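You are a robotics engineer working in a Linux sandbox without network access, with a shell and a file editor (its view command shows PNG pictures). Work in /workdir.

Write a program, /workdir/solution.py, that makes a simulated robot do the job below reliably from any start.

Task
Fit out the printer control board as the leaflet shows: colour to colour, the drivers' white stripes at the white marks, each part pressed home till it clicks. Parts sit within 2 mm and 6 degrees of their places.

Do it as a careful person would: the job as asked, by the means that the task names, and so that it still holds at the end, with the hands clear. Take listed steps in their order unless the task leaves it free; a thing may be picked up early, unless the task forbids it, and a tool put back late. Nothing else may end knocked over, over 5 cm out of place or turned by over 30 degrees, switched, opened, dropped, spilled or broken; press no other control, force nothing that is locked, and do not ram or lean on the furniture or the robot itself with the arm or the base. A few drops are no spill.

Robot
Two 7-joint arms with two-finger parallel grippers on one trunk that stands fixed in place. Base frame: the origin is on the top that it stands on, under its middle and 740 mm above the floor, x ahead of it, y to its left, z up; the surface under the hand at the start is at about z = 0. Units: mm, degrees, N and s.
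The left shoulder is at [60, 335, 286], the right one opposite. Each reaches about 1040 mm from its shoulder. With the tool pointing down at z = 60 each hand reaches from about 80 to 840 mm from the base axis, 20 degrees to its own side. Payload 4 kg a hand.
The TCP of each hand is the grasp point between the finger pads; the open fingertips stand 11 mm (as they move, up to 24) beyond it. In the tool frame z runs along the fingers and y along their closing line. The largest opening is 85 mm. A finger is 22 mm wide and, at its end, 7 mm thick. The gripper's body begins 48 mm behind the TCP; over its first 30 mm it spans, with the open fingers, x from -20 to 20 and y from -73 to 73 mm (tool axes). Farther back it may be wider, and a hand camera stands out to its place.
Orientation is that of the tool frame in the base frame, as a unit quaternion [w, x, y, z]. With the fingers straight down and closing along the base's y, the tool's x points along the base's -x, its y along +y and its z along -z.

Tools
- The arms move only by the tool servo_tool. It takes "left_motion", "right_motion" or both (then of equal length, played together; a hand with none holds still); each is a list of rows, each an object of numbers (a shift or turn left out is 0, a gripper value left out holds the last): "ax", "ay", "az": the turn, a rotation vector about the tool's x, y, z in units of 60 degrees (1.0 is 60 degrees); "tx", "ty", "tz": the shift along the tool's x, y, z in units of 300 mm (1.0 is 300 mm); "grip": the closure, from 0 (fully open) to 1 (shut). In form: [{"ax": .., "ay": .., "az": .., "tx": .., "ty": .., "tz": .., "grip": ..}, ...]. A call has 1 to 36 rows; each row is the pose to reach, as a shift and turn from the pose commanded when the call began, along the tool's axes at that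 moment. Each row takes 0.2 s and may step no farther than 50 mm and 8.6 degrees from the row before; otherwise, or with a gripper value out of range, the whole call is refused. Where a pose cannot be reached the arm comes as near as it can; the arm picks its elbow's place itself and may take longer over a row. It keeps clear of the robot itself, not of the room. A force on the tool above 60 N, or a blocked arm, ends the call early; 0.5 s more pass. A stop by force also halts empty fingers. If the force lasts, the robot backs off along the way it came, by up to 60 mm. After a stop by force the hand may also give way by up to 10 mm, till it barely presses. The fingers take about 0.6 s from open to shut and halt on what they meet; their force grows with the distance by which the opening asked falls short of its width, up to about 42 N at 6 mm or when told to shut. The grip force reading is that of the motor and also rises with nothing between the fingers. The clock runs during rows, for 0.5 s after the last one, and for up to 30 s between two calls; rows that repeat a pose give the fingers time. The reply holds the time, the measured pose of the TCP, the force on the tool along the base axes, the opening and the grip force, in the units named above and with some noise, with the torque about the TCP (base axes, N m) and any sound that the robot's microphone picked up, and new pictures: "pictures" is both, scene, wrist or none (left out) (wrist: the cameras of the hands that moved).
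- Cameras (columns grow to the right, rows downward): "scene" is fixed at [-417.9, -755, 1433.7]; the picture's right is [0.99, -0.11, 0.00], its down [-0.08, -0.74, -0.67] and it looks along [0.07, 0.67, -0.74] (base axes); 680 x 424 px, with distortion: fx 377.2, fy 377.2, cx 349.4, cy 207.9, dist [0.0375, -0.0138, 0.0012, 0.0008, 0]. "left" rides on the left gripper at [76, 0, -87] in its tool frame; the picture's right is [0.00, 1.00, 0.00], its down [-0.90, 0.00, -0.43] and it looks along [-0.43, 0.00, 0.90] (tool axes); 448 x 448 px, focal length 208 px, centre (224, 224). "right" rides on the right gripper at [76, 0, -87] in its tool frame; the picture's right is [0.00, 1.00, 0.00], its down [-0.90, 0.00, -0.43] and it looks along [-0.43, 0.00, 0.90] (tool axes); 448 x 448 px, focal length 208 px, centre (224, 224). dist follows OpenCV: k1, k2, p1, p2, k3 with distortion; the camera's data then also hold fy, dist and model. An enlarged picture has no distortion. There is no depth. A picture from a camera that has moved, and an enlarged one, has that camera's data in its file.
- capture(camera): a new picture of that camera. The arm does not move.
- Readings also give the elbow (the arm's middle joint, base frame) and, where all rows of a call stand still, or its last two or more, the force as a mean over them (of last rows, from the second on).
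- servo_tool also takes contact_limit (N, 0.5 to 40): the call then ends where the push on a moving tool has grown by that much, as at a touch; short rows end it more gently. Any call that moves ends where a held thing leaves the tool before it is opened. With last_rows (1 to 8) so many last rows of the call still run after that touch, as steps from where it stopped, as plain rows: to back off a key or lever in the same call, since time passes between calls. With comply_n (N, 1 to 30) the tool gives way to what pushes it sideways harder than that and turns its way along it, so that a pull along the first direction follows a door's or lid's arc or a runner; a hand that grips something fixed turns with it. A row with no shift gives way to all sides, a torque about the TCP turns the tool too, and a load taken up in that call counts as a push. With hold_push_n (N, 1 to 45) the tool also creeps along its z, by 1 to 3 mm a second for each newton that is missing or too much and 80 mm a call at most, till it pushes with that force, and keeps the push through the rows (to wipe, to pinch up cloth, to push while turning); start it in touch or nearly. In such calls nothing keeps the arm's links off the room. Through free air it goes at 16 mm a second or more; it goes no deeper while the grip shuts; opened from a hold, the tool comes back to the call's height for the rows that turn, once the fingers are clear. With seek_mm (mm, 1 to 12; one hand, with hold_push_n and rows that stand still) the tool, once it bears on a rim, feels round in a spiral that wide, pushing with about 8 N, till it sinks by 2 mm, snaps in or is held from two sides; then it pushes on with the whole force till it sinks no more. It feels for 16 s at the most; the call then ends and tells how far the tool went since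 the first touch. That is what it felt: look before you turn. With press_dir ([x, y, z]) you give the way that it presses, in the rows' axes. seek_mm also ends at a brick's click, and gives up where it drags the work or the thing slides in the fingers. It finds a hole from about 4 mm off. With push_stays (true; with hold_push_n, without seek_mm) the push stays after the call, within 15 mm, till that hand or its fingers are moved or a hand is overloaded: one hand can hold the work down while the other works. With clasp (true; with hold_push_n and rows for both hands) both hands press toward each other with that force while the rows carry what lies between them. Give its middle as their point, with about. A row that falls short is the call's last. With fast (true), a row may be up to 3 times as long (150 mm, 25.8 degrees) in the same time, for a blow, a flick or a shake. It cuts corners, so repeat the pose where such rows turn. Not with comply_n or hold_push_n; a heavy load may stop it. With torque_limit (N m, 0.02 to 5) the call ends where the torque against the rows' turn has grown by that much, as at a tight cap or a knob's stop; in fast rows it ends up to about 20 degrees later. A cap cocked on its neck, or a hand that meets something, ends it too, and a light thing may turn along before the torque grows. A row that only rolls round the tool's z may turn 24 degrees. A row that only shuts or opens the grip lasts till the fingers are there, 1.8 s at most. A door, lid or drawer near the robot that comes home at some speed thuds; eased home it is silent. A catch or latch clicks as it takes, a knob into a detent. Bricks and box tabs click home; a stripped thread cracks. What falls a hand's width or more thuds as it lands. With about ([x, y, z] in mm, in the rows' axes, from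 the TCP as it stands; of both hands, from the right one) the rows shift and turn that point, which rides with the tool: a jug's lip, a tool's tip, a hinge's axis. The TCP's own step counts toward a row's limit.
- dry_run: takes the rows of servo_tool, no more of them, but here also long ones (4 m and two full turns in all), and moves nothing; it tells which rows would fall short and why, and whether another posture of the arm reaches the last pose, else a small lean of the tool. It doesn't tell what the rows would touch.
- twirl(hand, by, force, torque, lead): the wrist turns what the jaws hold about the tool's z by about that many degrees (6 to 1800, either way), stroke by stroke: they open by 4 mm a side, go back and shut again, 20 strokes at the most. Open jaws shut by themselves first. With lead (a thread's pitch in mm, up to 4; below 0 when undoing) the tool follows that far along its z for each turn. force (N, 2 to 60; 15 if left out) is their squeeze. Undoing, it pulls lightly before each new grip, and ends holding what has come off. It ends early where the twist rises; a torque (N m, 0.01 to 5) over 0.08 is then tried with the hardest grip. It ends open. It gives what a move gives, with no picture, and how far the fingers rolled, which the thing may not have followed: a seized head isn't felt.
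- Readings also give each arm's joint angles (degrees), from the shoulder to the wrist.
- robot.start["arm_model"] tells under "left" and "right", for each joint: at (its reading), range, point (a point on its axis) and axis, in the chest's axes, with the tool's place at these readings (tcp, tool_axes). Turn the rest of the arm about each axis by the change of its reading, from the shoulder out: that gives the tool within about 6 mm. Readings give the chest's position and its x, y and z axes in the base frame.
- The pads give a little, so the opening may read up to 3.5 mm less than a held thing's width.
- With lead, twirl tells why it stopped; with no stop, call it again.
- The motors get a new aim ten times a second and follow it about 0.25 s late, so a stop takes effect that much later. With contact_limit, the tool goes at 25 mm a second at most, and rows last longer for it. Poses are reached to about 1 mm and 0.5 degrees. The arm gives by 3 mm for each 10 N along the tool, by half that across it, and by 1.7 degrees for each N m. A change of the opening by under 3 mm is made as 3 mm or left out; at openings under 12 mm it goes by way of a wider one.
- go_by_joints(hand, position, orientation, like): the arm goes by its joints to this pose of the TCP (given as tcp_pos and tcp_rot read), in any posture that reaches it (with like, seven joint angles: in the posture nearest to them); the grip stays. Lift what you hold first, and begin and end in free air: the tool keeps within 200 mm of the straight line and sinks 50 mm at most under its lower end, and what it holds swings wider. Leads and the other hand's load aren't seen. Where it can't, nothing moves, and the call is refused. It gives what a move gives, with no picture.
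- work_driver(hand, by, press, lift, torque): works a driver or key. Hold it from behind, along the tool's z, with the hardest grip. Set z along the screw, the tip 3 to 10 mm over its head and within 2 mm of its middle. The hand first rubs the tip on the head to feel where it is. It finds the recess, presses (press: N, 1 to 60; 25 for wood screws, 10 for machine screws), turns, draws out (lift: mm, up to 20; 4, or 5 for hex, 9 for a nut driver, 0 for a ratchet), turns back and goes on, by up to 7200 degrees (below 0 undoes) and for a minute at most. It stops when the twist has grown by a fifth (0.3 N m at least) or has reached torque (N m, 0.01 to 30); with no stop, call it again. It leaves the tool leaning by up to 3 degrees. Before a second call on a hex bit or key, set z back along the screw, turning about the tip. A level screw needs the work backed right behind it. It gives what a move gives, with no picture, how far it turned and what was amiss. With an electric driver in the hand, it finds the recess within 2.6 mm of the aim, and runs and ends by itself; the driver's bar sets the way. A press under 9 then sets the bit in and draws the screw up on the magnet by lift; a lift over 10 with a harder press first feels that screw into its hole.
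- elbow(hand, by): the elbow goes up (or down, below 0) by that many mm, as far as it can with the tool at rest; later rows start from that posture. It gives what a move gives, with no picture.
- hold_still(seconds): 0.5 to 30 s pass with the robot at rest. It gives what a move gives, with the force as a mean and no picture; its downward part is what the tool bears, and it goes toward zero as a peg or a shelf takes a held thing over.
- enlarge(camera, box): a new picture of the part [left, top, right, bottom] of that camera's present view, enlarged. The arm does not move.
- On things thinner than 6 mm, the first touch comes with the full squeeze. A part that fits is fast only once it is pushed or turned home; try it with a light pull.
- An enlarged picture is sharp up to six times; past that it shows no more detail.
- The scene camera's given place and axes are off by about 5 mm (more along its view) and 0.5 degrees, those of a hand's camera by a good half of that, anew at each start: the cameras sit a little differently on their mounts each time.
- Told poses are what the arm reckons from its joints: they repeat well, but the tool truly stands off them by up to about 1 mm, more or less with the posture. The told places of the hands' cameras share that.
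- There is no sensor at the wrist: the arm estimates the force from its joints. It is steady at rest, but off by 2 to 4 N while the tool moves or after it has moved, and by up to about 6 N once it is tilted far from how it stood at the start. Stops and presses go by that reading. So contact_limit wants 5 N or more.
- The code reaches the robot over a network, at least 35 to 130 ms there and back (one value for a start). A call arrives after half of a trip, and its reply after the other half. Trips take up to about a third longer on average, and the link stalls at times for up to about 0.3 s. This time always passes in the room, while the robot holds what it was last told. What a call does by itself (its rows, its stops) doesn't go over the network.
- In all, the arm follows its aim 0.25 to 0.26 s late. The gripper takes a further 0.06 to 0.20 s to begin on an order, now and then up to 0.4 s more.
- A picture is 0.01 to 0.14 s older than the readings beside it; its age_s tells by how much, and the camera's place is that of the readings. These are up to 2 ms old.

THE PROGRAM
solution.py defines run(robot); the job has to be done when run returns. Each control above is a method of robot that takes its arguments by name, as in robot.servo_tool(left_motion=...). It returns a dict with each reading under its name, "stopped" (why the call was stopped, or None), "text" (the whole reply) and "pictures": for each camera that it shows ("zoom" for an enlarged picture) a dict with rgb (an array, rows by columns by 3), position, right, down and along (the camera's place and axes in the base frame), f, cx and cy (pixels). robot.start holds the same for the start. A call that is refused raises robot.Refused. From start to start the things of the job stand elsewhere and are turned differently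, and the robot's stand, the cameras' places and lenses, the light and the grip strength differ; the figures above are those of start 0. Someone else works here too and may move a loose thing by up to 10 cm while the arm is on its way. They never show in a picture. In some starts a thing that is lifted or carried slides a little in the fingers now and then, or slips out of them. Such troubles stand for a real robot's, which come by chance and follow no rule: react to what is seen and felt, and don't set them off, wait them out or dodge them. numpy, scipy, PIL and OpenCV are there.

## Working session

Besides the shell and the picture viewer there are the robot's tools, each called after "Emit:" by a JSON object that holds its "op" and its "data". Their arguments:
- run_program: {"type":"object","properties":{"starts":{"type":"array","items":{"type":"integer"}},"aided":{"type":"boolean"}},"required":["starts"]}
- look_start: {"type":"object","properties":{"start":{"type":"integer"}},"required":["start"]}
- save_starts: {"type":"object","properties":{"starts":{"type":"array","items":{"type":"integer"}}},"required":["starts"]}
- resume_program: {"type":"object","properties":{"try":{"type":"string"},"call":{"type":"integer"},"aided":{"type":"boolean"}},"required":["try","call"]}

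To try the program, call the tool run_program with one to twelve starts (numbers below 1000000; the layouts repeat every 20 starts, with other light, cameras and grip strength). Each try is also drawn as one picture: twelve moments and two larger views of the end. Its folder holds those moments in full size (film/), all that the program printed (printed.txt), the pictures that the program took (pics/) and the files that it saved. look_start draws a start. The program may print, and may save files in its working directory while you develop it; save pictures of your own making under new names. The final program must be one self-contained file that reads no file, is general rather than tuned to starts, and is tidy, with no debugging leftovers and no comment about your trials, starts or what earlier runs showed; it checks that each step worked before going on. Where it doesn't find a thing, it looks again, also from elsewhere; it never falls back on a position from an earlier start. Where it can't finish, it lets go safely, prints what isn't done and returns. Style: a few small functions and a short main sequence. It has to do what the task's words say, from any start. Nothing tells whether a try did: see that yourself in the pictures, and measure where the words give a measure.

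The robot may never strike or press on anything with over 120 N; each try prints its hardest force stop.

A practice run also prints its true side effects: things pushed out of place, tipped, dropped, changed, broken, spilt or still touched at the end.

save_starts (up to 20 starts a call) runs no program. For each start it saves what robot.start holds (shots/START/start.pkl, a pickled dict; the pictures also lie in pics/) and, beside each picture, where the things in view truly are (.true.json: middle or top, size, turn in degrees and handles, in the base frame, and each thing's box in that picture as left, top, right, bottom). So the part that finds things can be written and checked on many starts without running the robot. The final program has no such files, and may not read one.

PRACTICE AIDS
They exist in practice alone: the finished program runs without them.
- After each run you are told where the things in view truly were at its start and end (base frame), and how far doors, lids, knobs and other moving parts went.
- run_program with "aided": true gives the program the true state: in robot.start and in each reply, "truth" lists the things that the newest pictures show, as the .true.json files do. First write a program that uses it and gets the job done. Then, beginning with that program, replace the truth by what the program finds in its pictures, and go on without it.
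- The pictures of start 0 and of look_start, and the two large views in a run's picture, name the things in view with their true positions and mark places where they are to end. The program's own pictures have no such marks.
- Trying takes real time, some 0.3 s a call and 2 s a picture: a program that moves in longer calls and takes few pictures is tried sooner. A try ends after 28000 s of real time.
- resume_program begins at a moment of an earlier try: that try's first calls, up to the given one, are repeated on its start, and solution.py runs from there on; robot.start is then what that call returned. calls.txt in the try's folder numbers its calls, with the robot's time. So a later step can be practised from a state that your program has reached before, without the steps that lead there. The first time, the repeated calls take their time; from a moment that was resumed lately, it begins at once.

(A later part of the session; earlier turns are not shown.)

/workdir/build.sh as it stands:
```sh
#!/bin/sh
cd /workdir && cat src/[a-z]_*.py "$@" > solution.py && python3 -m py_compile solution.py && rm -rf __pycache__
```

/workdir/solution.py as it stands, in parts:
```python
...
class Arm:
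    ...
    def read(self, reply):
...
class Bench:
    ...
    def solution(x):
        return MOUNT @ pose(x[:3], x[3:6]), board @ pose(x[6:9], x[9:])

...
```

Emit:
{"op": "run_program", "data": {"starts": [60,61,62,63,64,66,67,69], "aided": true}}

```text
start 60: the program ran to its end; ended at 1358 s after 978 calls; force stops 0; side effects: none; picture: runs/028_start60/film.png
truly, at the start (base frame, mm): printer control board middle [289.0, -72.0, 25.0], turned -89.0 degrees; blue stepper driver middle [283.0, 199.0, 13.0], turned -89.0 degrees; yellow stepper driver middle [285.0, 119.0, 13.0], turned -89.0 degrees; red heat sink middle [326.0, 234.0, 14.0], turned 29.0 degrees; green heat sink middle [340.0, 107.0, 14.0], turned 40.0 degrees; blue heat sink middle [403.0, 154.0, 14.0], turned -173.0 degrees; yellow heat sink middle [388.0, 122.0, 14.0], turned -89.0 degrees; red fuse middle [275.0, -304.0, 11.0], turned -28.0 degrees; blue fuse middle [236.0, -335.0, 11.0], turned -109.0 degrees; green terminal block middle [270.0, -229.0, 15.0], turned -47.0 degrees; orange terminal block middle [303.0, -211.0, 15.0], turned 80.0 degrees; radio module middle [305.0, -363.0, 15.0], turned -108.0 degrees; fan bridge middle [368.0, -295.0, 14.0], turned -90.0 degrees; driver parts board middle [309.0, 160.0, 8.0], turned -89.0 degrees; control board leaflet middle [593.0, -57.0, 133.0], turned -93.0 degrees; fuse parts board middle [308.0, -295.0, 8.0], turned -90.0 degrees
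truly, at the end (base frame, mm): printer control board middle [289.0, -72.0, 25.0], turned -89.0 degrees; red stepper driver middle [316.0, -30.0, 22.0], turned -89.0 degrees; green stepper driver middle [317.0, -58.0, 22.0], turned -87.0 degrees; blue stepper driver middle [318.0, -86.0, 22.0], turned -89.0 degrees; yellow stepper driver middle [318.0, -114.0, 22.0], turned -88.0 degrees; red heat sink middle [315.0, -30.0, 33.0], turned 1.0 degrees; green heat sink middle [316.0, -58.0, 33.0], turned 91.0 degrees; blue heat sink middle [317.0, -86.0, 33.0], turned 91.0 degrees; yellow heat sink middle [317.0, -114.0, 33.0], turned 91.0 degrees; red fuse middle [259.0, -77.0, 27.0], turned -89.0 degrees; blue fuse middle [260.0, -103.0, 26.0], turned -89.0 degrees; green terminal block middle [258.0, -9.0, 26.0], turned -89.0 degrees; orange terminal block middle [258.0, -45.0, 26.0], turned -88.0 degrees; radio module middle [261.0, -137.0, 24.0], turned -88.0 degrees; fan bridge middle [317.0, -72.0, 47.0], turned -88.0 degrees; teal t-shirt middle [225.0, 477.0, 44.0], its own corners (two of the hem, then the upper outer ends) [[234.0, 383.0, 4.0], [206.0, 487.0, 2.0], [354.0, 396.0, 12.0], [166.0, 408.0, 1.0]], the middle of its top edge [258.0, 587.0, 5.0], 12% lying open
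setbacks 7 refused 0 snaps 14 gave up 0 END t 1358.0 real 2266

start 61: the program ran to its end; ended at 1557 s after 1087 calls; force stops 0; side effects: none; picture: runs/028_start61/film.png
truly, at the start (base frame, mm): printer control board middle [302.0, -173.0, 25.0], turned -85.0 degrees; red heat sink middle [375.0, 126.0, 14.0], turned 162.0 degrees; green heat sink middle [320.0, 62.0, 14.0], turned -153.0 degrees; blue heat sink middle [395.0, 55.0, 14.0], turned -164.0 degrees; yellow heat sink middle [353.0, 76.0, 14.0], turned -82.0 degrees; red fuse middle [200.0, -393.0, 11.0], turned -179.0 degrees; blue fuse middle [238.0, -455.0, 19.0], turned -90.0 degrees; green terminal block middle [201.0, -319.0, 15.0], turned -35.0 degrees; orange terminal block middle [254.0, -314.0, 15.0], turned -107.0 degrees; radio module middle [290.0, -435.0, 17.0], turned -90.0 degrees; fan bridge middle [368.0, -395.0, 14.0], turned -90.0 degrees; control board leaflet middle [553.0, -125.0, 133.0], turned -86.0 degrees; fuse parts board middle [308.0, -395.0, 8.0], turned -90.0 degrees; driver parts board middle [308.0, 55.0, 8.0], turned -90.0 degrees
truly, at the end (base frame, mm): printer control board middle [252.0, -160.0, 25.0], turned -83.0 degrees; red stepper driver middle [274.0, -115.0, 22.0], turned -83.0 degrees; green stepper driver middle [278.0, -142.0, 22.0], turned -83.0 degrees; blue stepper driver middle [281.0, -170.0, 22.0], turned -83.0 degrees; yellow stepper driver middle [285.0, -198.0, 22.0], turned -83.0 degrees; red heat sink middle [273.0, -115.0, 33.0], turned 7.0 degrees; green heat sink middle [277.0, -142.0, 33.0], turned -82.0 degrees; blue heat sink middle [280.0, -170.0, 33.0], turned -82.0 degrees; yellow heat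 sink middle [284.0, -198.0, 33.0], turned 97.0 degrees; red fuse middle [223.0, -167.0, 26.0], turned 97.0 degrees; blue fuse middle [226.0, -193.0, 26.0], turned 97.0 degrees; green terminal block middle [214.0, -100.0, 26.0], turned -83.0 degrees; orange terminal block middle [219.0, -136.0, 26.0], turned -83.0 degrees; radio module middle [230.0, -227.0, 24.0], turned -83.0 degrees; fan bridge middle [280.0, -156.0, 47.0], turned 97.0 degrees; teal t-shirt middle [225.0, 377.0, 44.0], its own corners (two of the hem, then the upper outer ends) [[234.0, 283.0, 4.0], [206.0, 387.0, 2.0], [354.0, 296.0, 12.0], [166.0, 308.0, 1.0]], the middle of its top edge [258.0, 487.0, 5.0], 12% lying open
setbacks 10 refused 0 snaps 14 gave up 0 END t 1556.9 real 2520

start 62: the program ran to its end; ended at 1266 s after 911 calls; force stops 0; side effects: none; picture: runs/028_start62/film.png
truly, at the start (base frame, mm): printer control board middle [323.0, -173.0, 25.0], turned 32.0 degrees; red heat sink middle [344.0, -8.0, 14.0], turned 62.0 degrees; green heat sink middle [352.0, 41.0, 14.0], turned -16.0 degrees; blue heat sink middle [394.0, 30.0, 14.0], turned -128.0 degrees; yellow heat sink middle [347.0, 134.0, 14.0], turned -118.0 degrees; red fuse middle [298.0, -394.0, 11.0], turned 166.0 degrees; blue fuse middle [328.0, -345.0, 11.0], turned -17.0 degrees; green terminal block middle [242.0, -323.0, 15.0], turned -7.0 degrees; orange terminal block middle [242.0, -379.0, 15.0], turned -147.0 degrees; radio module middle [290.0, -435.0, 17.0], turned -90.0 degrees; fan bridge middle [368.0, -395.0, 14.0], turned -90.0 degrees; control board leaflet middle [609.0, -241.0, 133.0], turned -90.0 degrees; fuse parts board middle [308.0, -395.0, 8.0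], turned -90.0 degrees; driver parts board middle [312.0, 56.0, 8.0], turned -88.0 degrees
truly, at the end (base frame, mm): printer control board middle [323.0, -172.0, 25.0], turned 32.0 degrees; red stepper driver middle [272.0, -171.0, 22.0], turned 32.0 degrees; green stepper driver middle [296.0, -156.0, 22.0], turned 32.0 degrees; blue stepper driver middle [320.0, -141.0, 22.0], turned 32.0 degrees; yellow stepper driver middle [344.0, -126.0, 22.0], turned 32.0 degrees; red heat sink middle [273.0, -172.0, 33.0], turned 122.0 degrees; green heat sink middle [297.0, -157.0, 33.0], turned 31.0 degrees; blue heat sink middle [320.0, -142.0, 33.0], turned 33.0 degrees; yellow heat sink middle [344.0, -127.0, 33.0], turned -148.0 degrees; red fuse middle [342.0, -196.0, 26.0], turned 32.0 degrees; blue fuse middle [364.0, -182.0, 26.0], turned 32.0 degrees; green terminal block middle [285.0, -232.0, 26.0], turned 32.0 degrees; orange terminal block middle [315.0, -213.0, 26.0], turned 32.0 degrees; radio module middle [393.0, -164.0, 24.0], turned -149.0 degrees; fan bridge middle [308.0, -149.0, 47.0], turned 32.0 degrees; teal t-shirt middle [225.0, 377.0, 44.0], its own corners (two of the hem, then the upper outer ends) [[234.0, 283.0, 4.0], [206.0, 387.0, 2.0], [354.0, 296.0, 12.0], [166.0, 308.0, 1.0]], the middle of its top edge [258.0, 487.0, 5.0], 12% lying open
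setbacks 11 refused 0 snaps 14 gave up 0 END t 1266.0 real 2175

start 63: the program ran to its end; ended at 2062 s after 1308 calls; force stops 0; side effects: none; picture: runs/028_start63/film.png
truly, at the start (base frame, mm): printer control board middle [264.0, -210.0, 25.0], turned -92.0 degrees; blue stepper driver middle [274.0, 49.0, 13.0], turned -91.0 degrees; yellow stepper driver middle [273.0, -31.0, 13.0], turned -91.0 degrees; red heat sink middle [269.0, 83.0, 14.0], turned -136.0 degrees; green heat sink middle [324.0, 43.0, 14.0], turned 7.0 degrees; blue heat sink middle [371.0, 3.0, 14.0], turned -82.0 degrees; yellow heat sink middle [387.0, -48.0, 14.0], turned -17.0 degrees; red fuse middle [212.0, -449.0, 11.0], turned -128.0 degrees; blue fuse middle [321.0, -482.0, 11.0], turned -142.0 degrees; green terminal block middle [228.0, -341.0, 10.0], turned -179.0 degrees; orange terminal block middle [281.0, -368.0, 15.0], turned -76.0 degrees; radio module middle [290.0, -485.0, 17.0], turned -90.0 degrees; fan bridge middle [382.0, -501.0, 14.0], turned -85.0 degrees; control board leaflet middle [569.0, -225.0, 133.0], turned -97.0 degrees; driver parts board middle [298.0, 9.0, 8.0], turned -91.0 degrees; fuse parts board middle [308.0, -445.0, 8.0], turned -90.0 degrees
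truly, at the end (base frame, mm): printer control board middle [264.0, -210.0, 25.0], turned -92.0 degrees; green stepper driver middle [292.0, -198.0, 22.0], turned -92.0 degrees; blue stepper driver middle [291.0, -226.0, 22.0], turned -92.0 degrees; yellow stepper driver middle [290.0, -253.0, 22.0], turned -92.0 degrees; red heat sink middle [293.0, -170.0, 33.0], turned 178.0 degrees; green heat sink middle [291.0, -197.0, 33.0], turned 178.0 degrees; blue heat sink middle [290.0, -225.0, 33.0], turned -92.0 degrees; yellow heat sink middle [289.0, -253.0, 33.0], turned 177.0 degrees; red fuse middle [234.0, -213.0, 26.0], turned 88.0 degrees; blue fuse middle [233.0, -239.0, 26.0], turned 88.0 degrees; green terminal block middle [237.0, -145.0, 26.0], turned -92.0 degrees; orange terminal block middle [235.0, -181.0, 26.0], turned -92.0 degrees; radio module middle [231.0, -273.0, 24.0], turned 87.0 degrees; fan bridge middle [292.0, -212.0, 47.0], turned -92.0 degrees; teal t-shirt middle [225.0, 327.0, 44.0], its own corners (two of the hem, then the upper outer ends) [[234.0, 233.0, 4.0], [206.0, 337.0, 2.0], [354.0, 246.0, 12.0], [166.0, 258.0, 1.0]], the middle of its top edge [258.0, 437.0, 5.0], 12% lying open
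setbacks 18 refused 0 snaps 14 gave up 0 END t 2061.5 real 3150

start 64: the program ran to its end; ended at 1619 s after 1092 calls; force stops 0; side effects: none; picture: runs/028_start64/film.png
truly, at the start (base frame, mm): printer control board middle [291.0, -93.0, 25.0], turned -167.0 degrees; red heat sink middle [400.0, 198.0, 14.0], turned 141.0 degrees; green heat sink middle [379.0, 76.0, 14.0], turned 123.0 degrees; blue heat sink middle [406.0, 226.0, 14.0], turned -90.0 degrees; yellow heat sink middle [380.0, 158.0, 14.0], turned 122.0 degrees; red fuse middle [283.0, -219.0, 11.0], turned 93.0 degrees; blue fuse middle [323.0, -355.0, 11.0], turned 35.0 degrees; green terminal block middle [234.0, -334.0, 15.0], turned -166.0 degrees; orange terminal block middle [269.0, -290.0, 15.0], turned 17.0 degrees; radio module middle [211.0, -370.0, 15.0], turned 51.0 degrees; fan bridge middle [368.0, -295.0, 14.0], turned -90.0 degrees; control board leaflet middle [593.0, -73.0, 133.0], turned -96.0 degrees; fuse parts board middle [308.0, -295.0, 8.0], turned -90.0 degrees; driver parts board middle [308.0, 155.0, 8.0], turned -90.0 degrees
truly, at the end (base frame, mm): printer control board middle [291.0, -93.0, 25.0], turned -167.0 degrees; red stepper driver middle [338.0, -111.0, 22.0], turned -167.0 degrees; red fuse middle [280.0, -65.0, 27.0], turned 13.0 degrees; blue fuse middle [255.0, -71.0, 27.0], turned -167.0 degrees; green terminal block middle [347.0, -49.0, 26.0], turned -167.0 degrees; orange terminal block middle [311.0, -58.0, 26.0], turned -167.0 degrees; radio module middle [222.0, -78.0, 24.0], turned 13.0 degrees; fan bridge middle [297.0, -120.0, 47.0], turned 13.0 degrees; teal t-shirt middle [225.0, 477.0, 44.0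], its own corners (two of the hem, then the upper outer ends) [[234.0, 383.0, 4.0], [206.0, 487.0, 2.0], [354.0, 396.0, 12.0], [166.0, 408.0, 1.0]], the middle of its top edge [258.0, 587.0, 5.0], 12% lying open
setbacks 13 refused 0 snaps 14 gave up 0 END t 1619.1 real 2749

start 66: the program ran to its end; ended at 1583 s after 1127 calls; force stops 0; side effects: none; picture: runs/028_start66/film.png
truly, at the start (base frame, mm): printer control board middle [295.0, 30.0, 25.0], turned -90.0 degrees; green stepper driver middle [237.0, 218.0, 13.0], turned -90.0 degrees; blue stepper driver middle [288.0, 298.0, 13.0], turned -90.0 degrees; yellow stepper driver middle [287.0, 218.0, 13.0], turned -90.0 degrees; red heat sink middle [394.0, 223.0, 14.0], turned 63.0 degrees; green heat sink middle [346.0, 327.0, 14.0], turned -33.0 degrees; blue heat sink middle [405.0, 253.0, 14.0], turned 29.0 degrees; yellow heat sink middle [343.0, 271.0, 14.0], turned 26.0 degrees; red fuse middle [258.0, -221.0, 11.0], turned -14.0 degrees; blue fuse middle [235.0, -269.0, 11.0], turned -55.0 degrees; green terminal block middle [278.0, -208.0, 15.0], turned -161.0 degrees; orange terminal block middle [220.0, -114.0, 15.0], turned 39.0 degrees; radio module middle [290.0, -274.0, 15.0], turned 38.0 degrees; fan bridge middle [374.0, -137.0, 14.0], turned 10.0 degrees; driver parts board middle [312.0, 258.0, 8.0], turned -90.0 degrees; control board leaflet middle [579.0, -33.0, 133.0], turned -91.0 degrees
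truly, at the end (base frame, mm): printer control board middle [295.0, 30.0, 25.0], turned -90.0 degrees; red stepper driver middle [323.0, 72.0, 22.0], turned -90.0 degrees; green stepper driver middle [323.0, 44.0, 22.0], turned -90.0 degrees; blue stepper driver middle [323.0, 16.0, 22.0], turned -89.0 degrees; yellow stepper driver middle [323.0, -12.0, 22.0], turned -90.0 degrees; red heat sink middle [322.0, 72.0, 33.0], turned 90.0 degrees; green heat sink middle [322.0, 44.0, 33.0], turned -180.0 degrees; blue heat sink middle [322.0, 16.0, 33.0], turned 0.0 degrees; yellow heat sink middle [322.0, -12.0, 33.0], turned -90.0 degrees; red fuse middle [265.0, 26.0, 26.0], turned -90.0 degrees; blue fuse middle [264.0, 0.0, 27.0], turned -90.0 degrees; green terminal block middle [265.0, 94.0, 26.0], turned -90.0 degrees; orange terminal block middle [265.0, 58.0, 26.0], turned -90.0 degrees; radio module middle [265.0, -34.0, 24.0], turned -90.0 degrees; fan bridge middle [323.0, 30.0, 47.0], turned 90.0 degrees; teal t-shirt middle [225.0, 577.0, 44.0], its own corners (two of the hem, then the upper outer ends) [[234.0, 483.0, 4.0], [206.0, 587.0, 2.0], [354.0, 496.0, 12.0], [166.0, 508.0, 1.0]], the middle of its top edge [258.0, 687.0, 5.0], 12% lying open
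setbacks 8 refused 0 snaps 14 gave up 0 END t 1582.9 real 2957

start 67: the program ran to its end; ended at 1577 s after 1117 calls; force stops 0; side effects: none; picture: runs/028_start67/film.png
truly, at the start (base frame, mm): printer control board middle [284.0, -281.0, 25.0], turned -171.0 degrees; red heat sink middle [379.0, -96.0, 14.0], turned 110.0 degrees; blue heat sink middle [342.0, -36.0, 14.0], turned -27.0 degrees; yellow heat sink middle [323.0, -86.0, 14.0], turned -99.0 degrees; red fuse middle [207.0, -491.0, 11.0], turned 156.0 degrees; blue fuse middle [238.0, -555.0, 19.0], turned -90.0 degrees; green terminal block middle [302.0, -470.0, 15.0], turned -153.0 degrees; orange terminal block middle [202.0, -440.0, 15.0], turned 162.0 degrees; radio module middle [295.0, -555.0, 15.0], turned 124.0 degrees; fan bridge middle [383.0, -571.0, 14.0], turned 89.0 degrees; control board leaflet middle [573.0, -225.0, 133.0], turned -83.0 degrees; fuse parts board middle [308.0, -495.0, 8.0], turned -90.0 degrees; driver parts board middle [305.0, -40.0, 8.0], turned -87.0 degrees
truly, at the end (base frame, mm): printer control board middle [350.0, -258.0, 25.0], turned -171.0 degrees; red stepper driver middle [396.0, -279.0, 22.0], turned -171.0 degrees; green stepper driver middle [368.0, -284.0, 22.0], turned -171.0 degrees; yellow stepper driver middle [313.0, -293.0, 22.0], turned -170.0 degrees; red heat sink middle [396.0, -278.0, 33.0], turned -168.0 degrees; blue heat sink middle [340.0, -287.0, 33.0], turned -81.0 degrees; red fuse middle [341.0, -229.0, 27.0], turned -171.0 degrees; blue fuse middle [315.0, -233.0, 27.0], turned 9.0 degrees; green terminal block middle [408.0, -218.0, 26.0], turned -171.0 degrees; orange terminal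 block middle [373.0, -224.0, 26.0], turned -170.0 degrees; radio module middle [282.0, -239.0, 24.0], turned -171.0 degrees; fan bridge middle [354.0, -286.0, 47.0], turned -171.0 degrees; teal t-shirt middle [225.0, 277.0, 44.0], its own corners (two of the hem, then the upper outer ends) [[234.0, 183.0, 4.0], [206.0, 287.0, 2.0], [354.0, 196.0, 12.0], [166.0, 208.0, 1.0]], the middle of its top edge [258.0, 387.0, 5.0], 12% lying open
setbacks 23 refused 0 snaps 14 gave up 0 END t 1576.8 real 2584

start 69: the program ran to its end; ended at 1751 s after 1162 calls; force stops 0; side effects: none; picture: runs/028_start69/film.png
truly, at the start (base frame, mm): printer control board middle [324.0, 48.0, 25.0], turned -166.0 degrees; red stepper driver middle [225.0, 308.0, 13.0], turned -93.0 degrees; green stepper driver middle [221.0, 228.0, 13.0], turned -93.0 degrees; blue stepper driver middle [275.0, 305.0, 13.0], turned -93.0 degrees; yellow stepper driver middle [270.0, 225.0, 13.0], turned -93.0 degrees; red heat sink middle [346.0, 277.0, 14.0], turned 121.0 degrees; green heat sink middle [384.0, 283.0, 14.0], turned -56.0 degrees; blue heat sink middle [368.0, 327.0, 14.0], turned -42.0 degrees; yellow heat sink middle [293.0, 335.0, 14.0], turned -116.0 degrees; red fuse middle [252.0, -191.0, 11.0], turned 99.0 degrees; blue fuse middle [395.0, -133.0, 11.0], turned -76.0 degrees; green terminal block middle [204.0, -160.0, 15.0], turned 31.0 degrees; orange terminal block middle [292.0, -116.0, 15.0], turned -171.0 degrees; radio module middle [290.0, -235.0, 17.0], turned -90.0 degrees; fan bridge middle [372.0, -264.0, 14.0], turned 118.0 degrees; control board leaflet middle [597.0, -17.0, 133.0], turned -82.0 degrees
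truly, at the end (base frame, mm): printer control board middle [324.0, 48.0, 25.0], turned -166.0 degrees; red stepper driver middle [371.0, 31.0, 22.0], turned -166.0 degrees; green stepper driver middle [344.0, 24.0, 22.0], turned -166.0 degrees; blue stepper driver middle [317.0, 18.0, 22.0], turned -166.0 degrees; yellow stepper driver middle [289.0, 11.0, 22.0], turned -166.0 degrees; red heat sink middle [371.0, 32.0, 33.0], turned 107.0 degrees; green heat sink middle [344.0, 25.0, 33.0], turned 104.0 degrees; blue heat sink middle [316.0, 19.0, 33.0], turned 105.0 degrees; yellow heat sink middle [289.0, 12.0, 33.0], turned -76.0 degrees; red fuse middle [313.0, 76.0, 26.0], turned 14.0 degrees; blue fuse middle [287.0, 70.0, 26.0], turned -166.0 degrees; green terminal block middle [379.0, 93.0, 26.0], turned -166.0 degrees; orange terminal block middle [344.0, 84.0, 26.0], turned -166.0 degrees; radio module middle [255.0, 62.0, 24.0], turned 13.0 degrees; fan bridge middle [330.0, 21.0, 47.0], turned -166.0 degrees; teal t-shirt middle [225.0, 577.0, 44.0], its own corners (two of the hem, then the upper outer ends) [[234.0, 483.0, 4.0], [206.0, 587.0, 2.0], [354.0, 496.0, 12.0], [166.0, 508.0, 1.0]], the middle of its top edge [258.0, 687.0, 5.0], 12% lying open
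setbacks 24 refused 0 snaps 14 gave up 0 END t 1750.8 real 2970
```

```bash
cd /workdir; for d in runs/028_start*; do echo "$d letgo $(grep -c LETGO $d/log.txt) slips $(grep -c 'left the tool' $d/log.txt) pops $(grep -c 'HEARD.*pop' $d/log.txt) plans/part: $(awk '/^==/{if(n!="")printf "%s ",n; n=0} /^ plan/{n++} END{print n}' $d/log.txt)"; done; grep "MOVED printer" runs/028_start*/log.txt | cut -c10-170; grep -h "SETBACK\|HANG\|DRAGGED\|NO WAY" runs/028_start*/log.txt | sed -E 's/ t [0-9.]+//; s/(red|green|blue|yellow|orange|purple|teal) //; s/(left|right) //; s/[0-9]+s$//; s/to \[.*//; s/HANG.*/HANG/' | sort | uniq -c | sort -rn
```

```text
runs/028_start60 letgo 6 slips 0 pops 0 plans/part: 1 1 1 1 3 2 1 1 4 1 2 1 2 1
runs/028_start61 letgo 3 slips 1 pops 0 plans/part: 1 1 1 1 1 1 1 1 3 4 2 3 1 1
runs/028_start62 letgo 6 slips 0 pops 0 plans/part: 2 2 1 1 1 2 2 1 1 2 1 2 1 1
runs/028_start63 letgo 10 slips 1 pops 0 plans/part: 1 1 7 1 1 2 1 1 3 7 3 2 2 1
runs/028_start64 letgo 7 slips 1 pops 0 plans/part: 2 6 1 1 1 1 1 1 1 2 1 2 5 1
runs/028_start66 letgo 6 slips 0 pops 0 plans/part: 1 1 1 1 1 1 1 1 2 4 3 3 6 1
runs/028_start67 letgo 9 slips 3 pops 0 plans/part: 1 1 4 1 1 3 1 1 6 1 2 3 2 2
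runs/028_start69 letgo 8 slips 3 pops 0 plans/part: 1 2 3 1 1 1 1 3 1 5 3 5 2 1
start61/log.txt:    MOVED printer control board [302.0, -173.0, 25.0] -85.0 0 -> [251.0, -159.0, 25.0] -83.0 0 t None 31.5
start67/log.txt:    MOVED printer control board [284.0, -281.0, 25.0] -171.0 0 -> [350.0, -258.0, 25.0] -171.0 0 t None 34.9
     32 SETBACK the arm was stopped on its way
     16 SETBACK the driver slipped out
     15  plan NO WAY 
     11 SETBACK the terminal block slipped out
     11 SETBACK the fuse slipped out
     10 SETBACK the heatsink slipped out
      7   DRAGGED 
      6 SETBACK the radio module slipped out
      3 SETBACK the terminal block is not in its place
      3 SETBACK the radio module is not in its place
      3 SETBACK the driver is not in its place
      2 SETBACK the place of the fuse is empty
      2 SETBACK the heatsink is not where it was
      2 SETBACK the fuse is not in its place
      2 SETBACK the fingers missed the heatsink
      2 SETBACK the fingers have no room at the terminal block
      2 SETBACK the fingers have no room at the fuse
      2 SETBACK the driver lies the other way round
      2   HANG
      1 SETBACK the radio module is not where it was
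      1 SETBACK the heatsink is not in its place
      1 SETBACK the fingers missed the driver
      1 SETBACK the fingers have no room at the driver
      1 SETBACK the fan bridge slipped out
```

```bash
cd /workdir; cat src/c_vision.py src/d_find.py
```

```text
# ---------------------------------------------------------------- pictures

# hue range and least saturation, once the table is made grey
COLOURS = {"red": (-18, 9, 0.25), "orange": (10, 27, 0.58), "wood": (22, 42, 0.25), "yellow": (41, 66, 0.35),
           "green": (78, 150, 0.2), "teal": (161, 195, 0.28), "blue": (200, 238, 0.25), "purple": (246, 300, 0.2)}


def table_white(rgb):
    """The colour of the grey table: the commonest pale colour in a wide picture."""
    pixels = cv2.blur(np.asarray(rgb, np.float32), (5, 5))[::3, ::3].reshape(-1, 3)
    pixels = pixels[(pixels.min(1) > 50) & (pixels.min(1) > 0.65 * pixels.max(1))]
    tint = pixels / pixels.mean(1, keepdims=True)
    white = np.median(tint, axis=0)
    for width in (0.08, 0.04, 0.03):
        white = np.average(tint, axis=0, weights=np.exp(-((tint - white) ** 2).sum(1) / width ** 2) + 1e-9)
    return white


def hidden(points, eye, boxes, slack=0.1):
    """Which points do the boxes hide from the eye (all in the boxes' frame)?"""
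    ray = eye - points
    ray = np.where(np.abs(ray) < 1e-6, 1e-6, ray)[:, None]
    a, b = (boxes[:, 0] + slack - points[:, None]) / ray, (boxes[:, 1] - slack - points[:, None]) / ray
    near, far = np.minimum(a, b).max(2), np.maximum(a, b).min(2)
    return ((near < far) & (far > 0) & (near < 1)).any(1)


class View:
    """A picture with its camera's pose T; the screens (hand, leaflet) and the blockers are bodies in the way."""

    def __init__(self, picture, T, white, screens):
        self.rgb, self.T, self.white = np.asarray(picture["rgb"]), T, white
        self.screens, self.blockers = screens, []
        self.f, self.c = picture["f"], np.array([picture["cx"], picture["cy"]]) - 0.5

    @property
    @functools.lru_cache(maxsize=6)
    def soft(self):
        return cv2.GaussianBlur(self.rgb.astype(np.float32), (0, 0), 0.8)

    def project(self, points):
        p = (points - self.T[:3, 3]) @ self.T[:3, :3]
        return self.c + self.f * p[..., :2] / np.maximum(p[..., 2:], 1)

    def ray(self, uv):
        return unit(np.insert((np.asarray(uv) - self.c) / self.f, 2, 1, axis=-1) @ self.T[:3, :3].T)

    def on_plane(self, uv, z):
        ray = self.ray(uv)
        return self.T[:3, 3] + ray * (z - self.T[2, 3]) / np.minimum(ray[..., 2:], -0.05)

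    def pixel_size(self, point):
        return (point - self.T[:3, 3]) @ self.T[:3, 2] / self.f

    def inside(self, uv, margin=0):
        return ((uv >= margin) & (uv <= np.array(self.rgb.shape[1::-1]) - 1 - margin)).all(-1)

    def shows(self, points):
        return self.inside(self.project(points), 4) & self.unhidden(points, self.screens + self.blockers, 0.1)

    def unhidden(self, points, bodies, slack):
        return ~np.any([hidden(apply(inv(B), points), apply(inv(B), self.T[:3, 3]), boxes, slack) for boxes, B in bodies], axis=0)

    def mask(self, colour):
        """From 0 to 1, how surely each pixel has this colour."""
        low, high, saturation = COLOURS[colour]
        hue, sat, value = cv2.split(cv2.cvtColor(self.soft / self.white.astype(np.float32), cv2.COLOR_RGB2HSV))
        within = (high - low) / 2 - np.abs(wrap(hue - (low + high) / 2))
        strength = sat * value - (24 if colour == "wood" else 12)
        return np.clip(np.minimum.reduce([within / 4, (sat - saturation) / 0.12, strength / 6]) + 0.5, 0, 1)

    def clear(self):
        """1 where no screen is in the way."""
        v, u = np.mgrid[4:self.rgb.shape[0]:8, 4:self.rgb.shape[1]:8]
        free = self.unhidden(self.on_plane(np.c_[u.ravel(), v.ravel()], 0), self.screens, -4)
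        return cv2.resize(free.reshape(u.shape).astype(np.float32), self.rgb.shape[1::-1], interpolation=cv2.INTER_NEAREST)

    def ridges(self):
        """The pixels that lie on edges, and their weights."""
        gx, gy = (cv2.Sobel(self.soft, -1, *d) / 4 for d in ((1, 0), (0, 1)))
        v, u = np.nonzero(cv2.Canny((4 * gx).astype(np.int16), (4 * gy).astype(np.int16), 12, 24, L2gradient=True))
        return np.c_[u, v], np.clip((np.hypot(gx[v, u], gy[v, u]).max(1) - 3) / 8, 0, 1)

    def from_above(self, image, centre, half, step, z):
        """The image laid on the level z: rows run along the base's x, columns along its y."""
        x, y = np.mgrid[-half:half:step, -half:half:step]
        return sample(image, self.project(np.stack([x + centre[0], y + centre[1], 0 * x + z], -1)), cv2.BORDER_CONSTANT)

    def outline(self, shape, T):
        """The edge points of a shape that show in this view: body points, pixels, normals in the picture."""
        eye = apply(inv(T), self.T[:3, 3])
        core, tangent, n1, n2, radius = np.split(shape.edges, [3, 6, 9, 12], axis=1)
        ray = unit(eye - core)
        f1, f2 = (ray * n1).sum(1), (ray * n2).sum(1)
        side = unit(np.cross(ray, tangent))
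        side *= np.sign((side * (n1 + n2)).sum(1))[:, None]
        points = core + radius * np.where((np.minimum(f1, f2) > 0)[:, None], unit(n1 + n2), side)
        keep = np.flatnonzero((np.maximum(f1, f2) > 0.05) & self.shows(apply(T, points)))
        keep = keep[~hidden((core + radius * (n1 + n2))[keep], eye, shape.boxes)]
        uv = self.project(apply(T, points[keep]))
        along = self.project(apply(T, points[keep] + 0.1 * tangent[keep])) - uv
        return points[keep], uv, unit(along)[:, ::-1] * [1, -1]

    def find_edges(self, uv, normal, reach):
        """For each edge point, how far along its normal the picture has an edge, and a weight."""
        if not len(uv):
            return np.zeros(0), np.zeros(0)
        s = np.arange(-2 * reach - 3, 2 * reach + 4) / 2
        line = uv[:, None] + s[:, None] * normal[:, None]
        along = normal[:, None, ::-1] * [1.2, -1.2]
        colour = sum(sample(self.soft, line + k * along) for k in (-1, 0, 1)) / 3
        step, s = np.linalg.norm(colour[:, 2:] - colour[:, :-2], axis=2), s[2:-2]
        peak = (step[:, 1:-1] >= step[:, :-2]) & (step[:, 1:-1] >= step[:, 2:])
        k = np.argmax(peak * np.sqrt(step[:, 1:-1]) * np.exp(-0.5 * (s / reach) ** 2), axis=1)
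        a, b, c = (step[np.arange(len(k)), k + d] for d in range(3))
        offset = s[k] + np.clip(0.25 * (a - c) / np.minimum(a - 2 * b + c, -1e-3), -0.25, 0.25)
        return offset, peak.any(1) * np.clip((b - 2) / 6, 0, 1)

    def paint(self, shape, T, origin=0, scale=1, size=None, colour=True):
        """Where a shape would show this colour (True: a part's own; "any": any at all)."""
        canvas = np.zeros(size or self.rgb.shape[:2], np.uint8)
        eye = apply(inv(T), self.T[:3, 3])
        layers = [(np.abs(eye[2] - ring[:, 2].mean()) if normal is None else -1, i) for i, (ring, normal, _) in enumerate(shape.skins)
                  if normal is None or (eye - ring[0]) @ normal > 0]
        for _, i in sorted(layers, reverse=True):
            ring, _, paint = shape.skins[i]
            uv = np.round((self.project(apply(T, ring)) - origin) * scale * 16).astype(np.int32)
            cv2.fillConvexPoly(canvas, cv2.convexHull(uv), int(colour in ("any", paint)), cv2.LINE_8, 4)
        return canvas


def sample(image, uv, border=cv2.BORDER_REPLICATE):
    uv = uv.astype(np.float32)
    return cv2.remap(image, uv[..., 0], uv[..., 1], cv2.INTER_LINEAR, borderMode=border)


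def nudged(T, x, pivot, axes=np.eye(3)):
    """The pose T, shifted by x[:3] and turned by x[3:] about the pivot, along the given axes."""
    return pose(pivot + axes @ x[:3], axes @ x[3:]) @ pose(-pivot) @ T


def fit(shape, T, views, spread, prior=None, axes=np.eye(3), reaches=(5, 3, 2, 2)):
    """Refine a pose by the shape's edges; spread tells how far it may lie from the prior (3 shifts, 3 turns)."""
    prior = T if prior is None else prior
    middle = shape.edges[:, :3].mean(0)
    pivot = apply(prior, middle)
    x = np.r_[axes.T @ (apply(T, middle) - pivot), axes.T @ turn_of(T @ inv(prior))]
    for reach in reaches:
        found = []
        for view in views:
            points, uv, normal = view.outline(shape, nudged(prior, x, pivot, axes))
            offset, weight = view.find_edges(uv, normal, reach)
            found.append((view, points, uv + offset[:, None] * normal, normal, weight))

        def misses(x):
            T = nudged(prior, x, pivot, axes)
            return np.concatenate([((view.project(apply(T, p)) - uv) * n).sum(1) for view, p, uv, n, _ in found])

        slope = np.stack([misses(x + 0.01 * e) - misses(x) for e in np.eye(6)], 1) / 0.01
        stiffness = np.diag(4 / np.square(spread, dtype=float))
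        for _ in range(4):
            miss = misses(x)
            weight = np.concatenate([f[4] for f in found]) / (1 + (miss / (0.3 * reach)) ** 2) ** 2
            x = x - np.linalg.solve(slope.T * weight @ slope + stiffness, slope.T @ (weight * miss) + stiffness @ x)
    return nudged(prior, x, pivot, axes)


def edge_match(shape, T, views):
    """The share of the shape's visible edge points that lie on edges of the pictures."""
    hits = []
    for view in views:
        offset, weight = view.find_edges(*view.outline(shape, T)[1:], 3)
        hits.append(weight * np.exp(-0.5 * (offset / 0.8) ** 2))
    hits = np.concatenate(hits)
    return hits.sum() / (len(hits) + 5)


def edges_explained(shape, T, views):
    """The share of the pictures' edges within the shape's outline that the shape accounts for."""
    hits = total = 0
    for view in views:
        uv, weight = view.ridges
        within = cv2.dilate(view.paint(shape, T, colour="any"), np.ones((5, 5)))[uv[:, 1], uv[:, 0]] * view.clear[uv[:, 1], uv[:, 0]]
        _, at, normal = view.outline(shape, T)
        if len(at):
            distance, nearest = KDTree(at).query(uv[within > 0])
            off = np.abs(((uv[within > 0] - at[nearest]) * normal[nearest]).sum(1))
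            hits += weight[within > 0] @ ((off < 1.8) & (distance < 2 + shape.spacing / view.pixel_size(T[:3, 3])))
        total += weight @ within
    return hits / (total + 5)


def search(shape, T, view, span, turns=(0,), axis=UP, depths=(0,)):
    """The pose whose edges match best: within span mm across the view, among the turns about the axis and the depths."""
    visible = view.outline(shape, T)[0]
    if not len(visible):
        return T
    pivot = apply(T, visible.mean(0))
    size = view.pixel_size(pivot)
    gx, gy = (cv2.Sobel(view.soft, -1, *d) / 4 for d in ((1, 0), (0, 1)))
    pad = int(span / size) + 2
    maps = (np.linalg.norm(gx * np.cos(a) + gy * np.sin(a), axis=2) for a in np.arange(12, dtype=np.float32) * np.pi / 12)
    maps = [cv2.GaussianBlur(np.pad(np.sqrt(np.minimum(m, 50)), pad + 1), (0, 0), 0.8) for m in maps]
    stride, best = 1 + pad // 25, (0, T)
    for turn, depth in itertools.product(turns, depths):
        tried = nudged(T, np.r_[depth * unit(pivot - view.T[:3, 3]), axis * turn], pivot)
        _, uv, normal = view.outline(shape, tried)
        every = slice(None, None, 1 + len(uv) // 500)
        ways = np.round(np.arctan2(normal[every, 1], normal[every, 0]) * 12 / np.pi).astype(int) % 12
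        score = sum(maps[way][v + 1:v + 2 * pad + 2:stride, u + 1:u + 2 * pad + 2:stride]
                    for way, (u, v) in zip(ways, np.round(uv[every]).astype(int))) / (len(ways) + 5)
        if np.max(score) > best[0]:
            _, value, _, peak = cv2.minMaxLoc(score)
            best = (value, shifted(tried, view.T[:3, :2] @ (np.array(peak) * stride - pad) * size))
    return best[1]


# ---------------------------------------------------------------- finding things in pictures

def spot_board(view):
    """A rough pose of the control board from the pattern of its coloured sockets, and how well that matches."""
    centre, half, step = view.T[:2, 3], 500, 2.5
    maps = {colour: np.minimum(cv2.GaussianBlur(view.from_above(view.mask(colour), centre, half, step, RIM), (0, 0), 1.5), 0.4)
            for colour in ("red", "green", "blue", "yellow", "orange")}
    best = (0, None)
    for yaw in range(0, 360, 3):
        total = 0
        for colour, x, y, _, mouth in SOCKETS[:-1]:
            for at in {(x, y - mouth[1] / 2), (x, y + mouth[1] / 2)}:
                dx, dy, _ = np.round(apply(pose(turn=(0, 0, yaw)), (*at, 0)) / step).astype(int)
                total = total + maps[colour][40 + dx:dx - 40, 40 + dy:dy - 40] / (0.4 * 24)
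        i, j = np.unravel_index(np.argmax(total), total.shape)
        if total[i, j] > best[0]:
            best = (total[i, j], pose((*(centre - half + step * np.array([i + 40, j + 40])), 0), (0, 0, yaw)))
    return best


def mosaic(views, images, centre, half, step, z):
    """The mean of the images, laid on the level z."""
    clear = [view.from_above(view.clear, centre, half, step, z) for view in views]
    total = sum(c * view.from_above(image, centre, half, step, z) for c, view, image in zip(clear, views, images))
    return total / np.maximum(sum(clear), 1)


def spot_trays(views, centre):
    """The wooden rectangles that the views show, and a measure of how well a tray's holders suit one of them."""
    half, step = 560, 2.5
    wood = mosaic(views, [view.mask("wood") for view in views], centre, half, step, 8).astype(np.float32)
    grid = np.insert(np.mgrid[-64:65, -64:65].transpose(1, 2, 0) * step, 2, 0, axis=2)
    scores, yaws, found = 0 * wood, 0 * wood, []
    for yaw in range(0, 180, 2):
        beyond = (np.abs(grid @ pose(turn=(0, 0, yaw))[:3, :2]) - (85, 110)).max(2)
        inner, border = beyond < 0, np.abs(beyond - 6) < 6
        score = cv2.filter2D(wood, -1, inner / inner.sum() - 0.3 * border / border.sum(), borderType=cv2.BORDER_CONSTANT)
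        scores, yaws = np.maximum(scores, score), np.where(score > scores, yaw, yaws)
    while len(found) < 2 and scores.max() > 0.45:
        i, j = np.unravel_index(np.argmax(scores), scores.shape)
        scores[max(i - 60, 0):i + 60, max(j - 60, 0):j + 60] = 0
        T = pose((*(centre[:2] - half + step * np.array([i, j])), 0), (0, 0, yaws[i, j]))
        found.append(fit(tray_shape([]), T, views, (5, 5, 0.1, 0.05, 0.05, 3), reaches=(4, 3, 2)))

    def holders_seen(shape, T):
        steps = np.array([(0, 0, 0), (1, 0, 0), (-1, 0, 0), (0, 1, 0), (0, -1, 0)])
        points = apply(T, shape.boxes[1:].mean(1)[:, None] + steps * (np.ptp(shape.boxes[1:], axis=1)[:, None] / 2 + 12))
        seen = sample(wood, (points[..., 1::-1] - centre[1::-1] + half) / step)
        return np.maximum(np.sort(seen[:, 1:])[:, 1] - seen[:, 0], 0).mean()

    return found, holders_seen


def tell_trays(rectangles, holders_seen):
    """Which rectangle is which tray, and which way round."""
    choices = [[max(((shape, T @ pose(turn=(0, 0, a))) for a in (0, 180)), key=lambda c: holders_seen(*c))
                for shape, T in zip(shapes, rectangles)] for shapes in (TRAYS, TRAYS[::-1])]
    return max(choices, key=lambda trays: sum(holders_seen(*tray) for tray in trays))


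def meet(eyes, rays):
    """The point nearest to the rays from these eyes."""
    across = np.eye(3) - rays[..., None] * rays[..., None, :]
    return np.linalg.solve(across.sum(-3) + 1e-9 * np.eye(3), (across @ eyes[..., None]).sum(-3))[..., 0]


def spot_leaflet(views, board):
    """The slanted leaflet behind the board as a body, from the print that several views show of it; None if it is not seen."""
    sift, marks, points = cv2.SIFT_create(contrastThreshold=0.02), [], [np.zeros((0, 3))]
    for view in views:
        keys, looks = sift.detectAndCompute(cv2.cvtColor(view.rgb, cv2.COLOR_RGB2GRAY), view.clear.astype(np.uint8))
        if len(keys) > 1:
            marks.append((view.T[:3, 3], view.ray(cv2.KeyPoint_convert(keys)), looks))
    for (a, rays_a, looks_a), (b, rays_b, looks_b) in itertools.combinations(marks, 2):
        pairs = np.array([(rays_a[m.queryIdx], rays_b[m.trainIdx]) for m in cv2.BFMatcher(crossCheck=True).match(looks_a, looks_b)])
        normal, p = np.cross(pairs[:, 0], pairs[:, 1]), meet(np.array([a, b]), pairs)
        points.append(p[(np.abs(unit(normal) @ (b - a)) < 2) & (np.linalg.norm(normal, axis=1) > 0.15) & (np.abs(p[:, 2] - 150) < 120)])
    points, best = np.vstack(points), []
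    for yaw in range(360 if len(points) else 0):
        T = pose(turn=(0, 0, yaw)) @ pose(turn=(54, 0, 0))
        local = points @ T[:3, :3]
        near = (np.abs(local[:, 2] - local[:, 2, None]) < 4) & (local[:, 2] < min(0, board @ T[:3, 2]) - 60)
        if near.sum(1).max() > len(best):
            best, slant = local[near[np.argmax(near.sum(1))]], T
    if len(best) < 30:
        return None
    (low, _, _), (_, _, face), (high, _, _) = np.percentile(best, [5, 50, 95], axis=0)
    foot = -face / np.tan(np.radians(54))
    return np.array([[(min(low, high - 420), foot, face - 30), (max(high, low + 420), foot + 335, face + 14)]]), slant


class Glimpse:
    """The small piece of a view in which a part may lie; the mask holds its colour, and which pixels count."""

    def __init__(self, view, mask, point, radius):
        self.view, self.scale = view, 16 * view.pixel_size(point) / radius
        self.origin = view.project(point) - 32 / self.scale
        uv = np.mgrid[:64, :64][::-1].transpose(1, 2, 0) / self.scale + self.origin
        self.colour, self.counts = cv2.split(sample(cv2.GaussianBlur(mask, (0, 0), 0.35 / self.scale), uv, cv2.BORDER_CONSTANT))

    def overlap(self, shape, T):
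        """How well the shape's colour covers that of the picture, for each shift (none at 10, 10)."""
        body = self.view.paint(shape, T, self.origin + 9.67 / self.scale, 3 * self.scale, (132, 132))
        body = cv2.resize(body.astype(np.float32), (44, 44), interpolation=cv2.INTER_AREA)
        both, around, painted = (cv2.matchTemplate(image, pattern, cv2.TM_CCORR) for image, pattern in (
            (self.colour, body), (self.colour ** 2, cv2.dilate(np.ceil(body), np.ones((9, 9)))), (self.counts, body ** 2)))
        return both / (np.maximum(painted, 0.3 * (body ** 2).sum()) + around - both + 1)


def silhouettes(part, point, views, masks, turns):
    """(overlap, pose) for each turn of a part, shifted to where it covers its colour best; the best first."""
    glimpses = [Glimpse(view, mask, point, part.radius) for view, mask in zip(views, masks)]
    eyes, tried = np.array([view.T[:3, 3] for view in views]), []
    for R in turns:
        T = pose(point) @ R @ pose(-part.middle)
        peaks = [cv2.minMaxLoc(g.overlap(part.shape, T))[1::2] for g in glimpses]
        rays = np.array([g.view.ray(g.origin + (np.array(at) + 22) / g.scale) for g, (_, at) in zip(glimpses, peaks)])
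        tried.append((np.mean([value for value, _ in peaks]), shifted(T, meet(eyes, rays) - point)))
    return sorted(tried, key=lambda t: -t[0] - 0.03 * (t[1][2, 2] > 0.95))


def recognise(part, point, views, masks, turns, floors):
    """A score from 0 to 1 and the best pose of a part near this point among the given turns, not sunk into the floors."""
    tried = silhouettes(part, point, views, masks, turns)
    for _ in range(2):
        if np.linalg.norm(apply(tried[0][1], part.middle) - point) > 10:
            point = apply(tried[0][1], part.middle)
            tried = max(tried, silhouettes(part, point, views, masks, turns), key=lambda poses: poses[0][0])
    starts = []
    for value, T in tried:
        if value > max(0.35, tried[0][0] - 0.12) and len(starts) < 8 and all(
                gap(T @ turn, other)[1] > 25 for other in starts for turn in part.turns):
            starts.append(T)

    def refined(T, reaches):
        T = fit(part.shape, T, views, (3, 3, 3, 6, 6, 12), reaches=reaches)
        sunk = max(0, -2 - clearance(part.shape.boxes, T, floors)[0])
        return likeness(part, T, views, masks) + 0.02 * (T[2, 2] > 0.95) - 0.03 * sunk, T

    fits = sorted(((*refined(T, (7, 5, 3, 2, 2)), T) for T in starts), key=lambda found: -found[0])
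    again = [refined(by_edges(part, T, views), (3, 2, 2)) for score, _, T in fits[:3] if score > 0.4]
    return max([found[:2] for found in fits] + again, key=lambda found: found[0], default=(0, None))


def by_edges(part, T, views):
    """The pose shifted and turned about the vertical to where the edges in each view put the part."""
    seen = [search(part.shape, T, view, 3 + part.radius / 20, np.arange(-2, 3) * 35 / part.radius) for view in views]
    eyes, middle = np.array([view.T[:3, 3] for view in views]), apply(T, part.middle)
    found = meet(eyes, unit(np.array([apply(S, part.middle) for S in seen]) - eyes))
    return nudged(T, np.r_[found - middle, np.mean([turn_of(S @ inv(T)) for S in seen], axis=0)], middle)


def likeness(part, T, views, masks):
    """From 0 to 1, how well colour and edges agree with the part at this pose."""
    cover = [Glimpse(view, mask, apply(T, part.middle), part.radius).overlap(part.shape, T)[10, 10] for view, mask in zip(views, masks)]
    return (np.mean(cover) + edge_match(part.shape, T, views) + edges_explained(part.shape, T, views)) / 3


def resting_turns(part):
    return [pose(turn=(0, 0, yaw)) @ rest for rest in part.rests for yaw in np.arange(0, 360, min(12, 250 / part.radius))]


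def any_turns(part):
    turns = [pose(turn=turn) for turn in Rotation.random(2000 // len(part.turns), random_state=0).as_rotvec(degrees=True)]
    return resting_turns(part) + [R for R in turns if len(part.rests) > 1 or R[2, 2] > 0.5]


def colour_spots(stations, centre, half, size):
    """Places where each station (a list of views with their masks) sees a blob, the strongest first."""
    step, levels = 2.0, (6, 14, 22, 30, 38)

    def seen(station, z):
        layer = np.max([view.from_above(mask, centre, half, step, z) for view, mask in station], axis=0)
        return cv2.GaussianBlur(layer, (0, 0), size / 3 / step)

    blobs = np.array([np.sqrt(np.prod([seen(station, z) for station in stations], axis=0)) for z in levels])
    spots, (x, y) = [], np.mgrid[-half:half:step, -half:half:step]
    while len(spots) < 6 and blobs.max() > 0.12:
        k, i, j = np.unravel_index(np.argmax(blobs), blobs.shape)
        spots.append(np.array([centre[0] + x[i, j], centre[1] + y[i, j], levels[k]]))
        blobs[:, np.hypot(x - x[i, j], y - y[i, j]) < 1.4 * size] = 0
    return spots
```

```bash
cd /workdir; ./build.sh; python3 -m pyflakes solution.py 2>&1 | head; grep -n "print\|open(\|truth\|pickle" solution.py; python3 - <<'E'
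import ast,re
s=open('/workdir/solution.py').read(); t=ast.parse(s)
names=[n.name for n in ast.walk(t) if isinstance(n,(ast.FunctionDef,ast.ClassDef))]+[x.id for n in t.body if isinstance(n,ast.Assign) for x in ast.walk(n.targets[0]) if isinstance(x,ast.Name)]
print('unused',[n for n in names if len(re.findall(r'\b'+n+r'\b',s))<2])
print('long lines',sum(len(l)>140 for l in s.splitlines()), max(map(len,s.splitlines())))
print(sorted(((n.end_lineno-n.lineno+1,n.name) for n in ast.walk(t) if isinstance(n,ast.FunctionDef)),reverse=True)[:8])
E
```

```text
python3.13: No module named pyflakes
565:    """The slanted leaflet behind the board as a body, from the print that several views show of it; None if it is not seen."""
1822:        print(f"Stopped: {setback}. Not fitted:", ", ".join(part.name for part in bench.parts if not part.done))
unused []
long lines 3 152
[(35, 'insert'), (24, 'spot_trays'), (24, 'fit'), (23, 'survey'), (23, 'spot_leaflet'), (23, 'search'), (22, 'board_shape'), (22, 'advance')]
```

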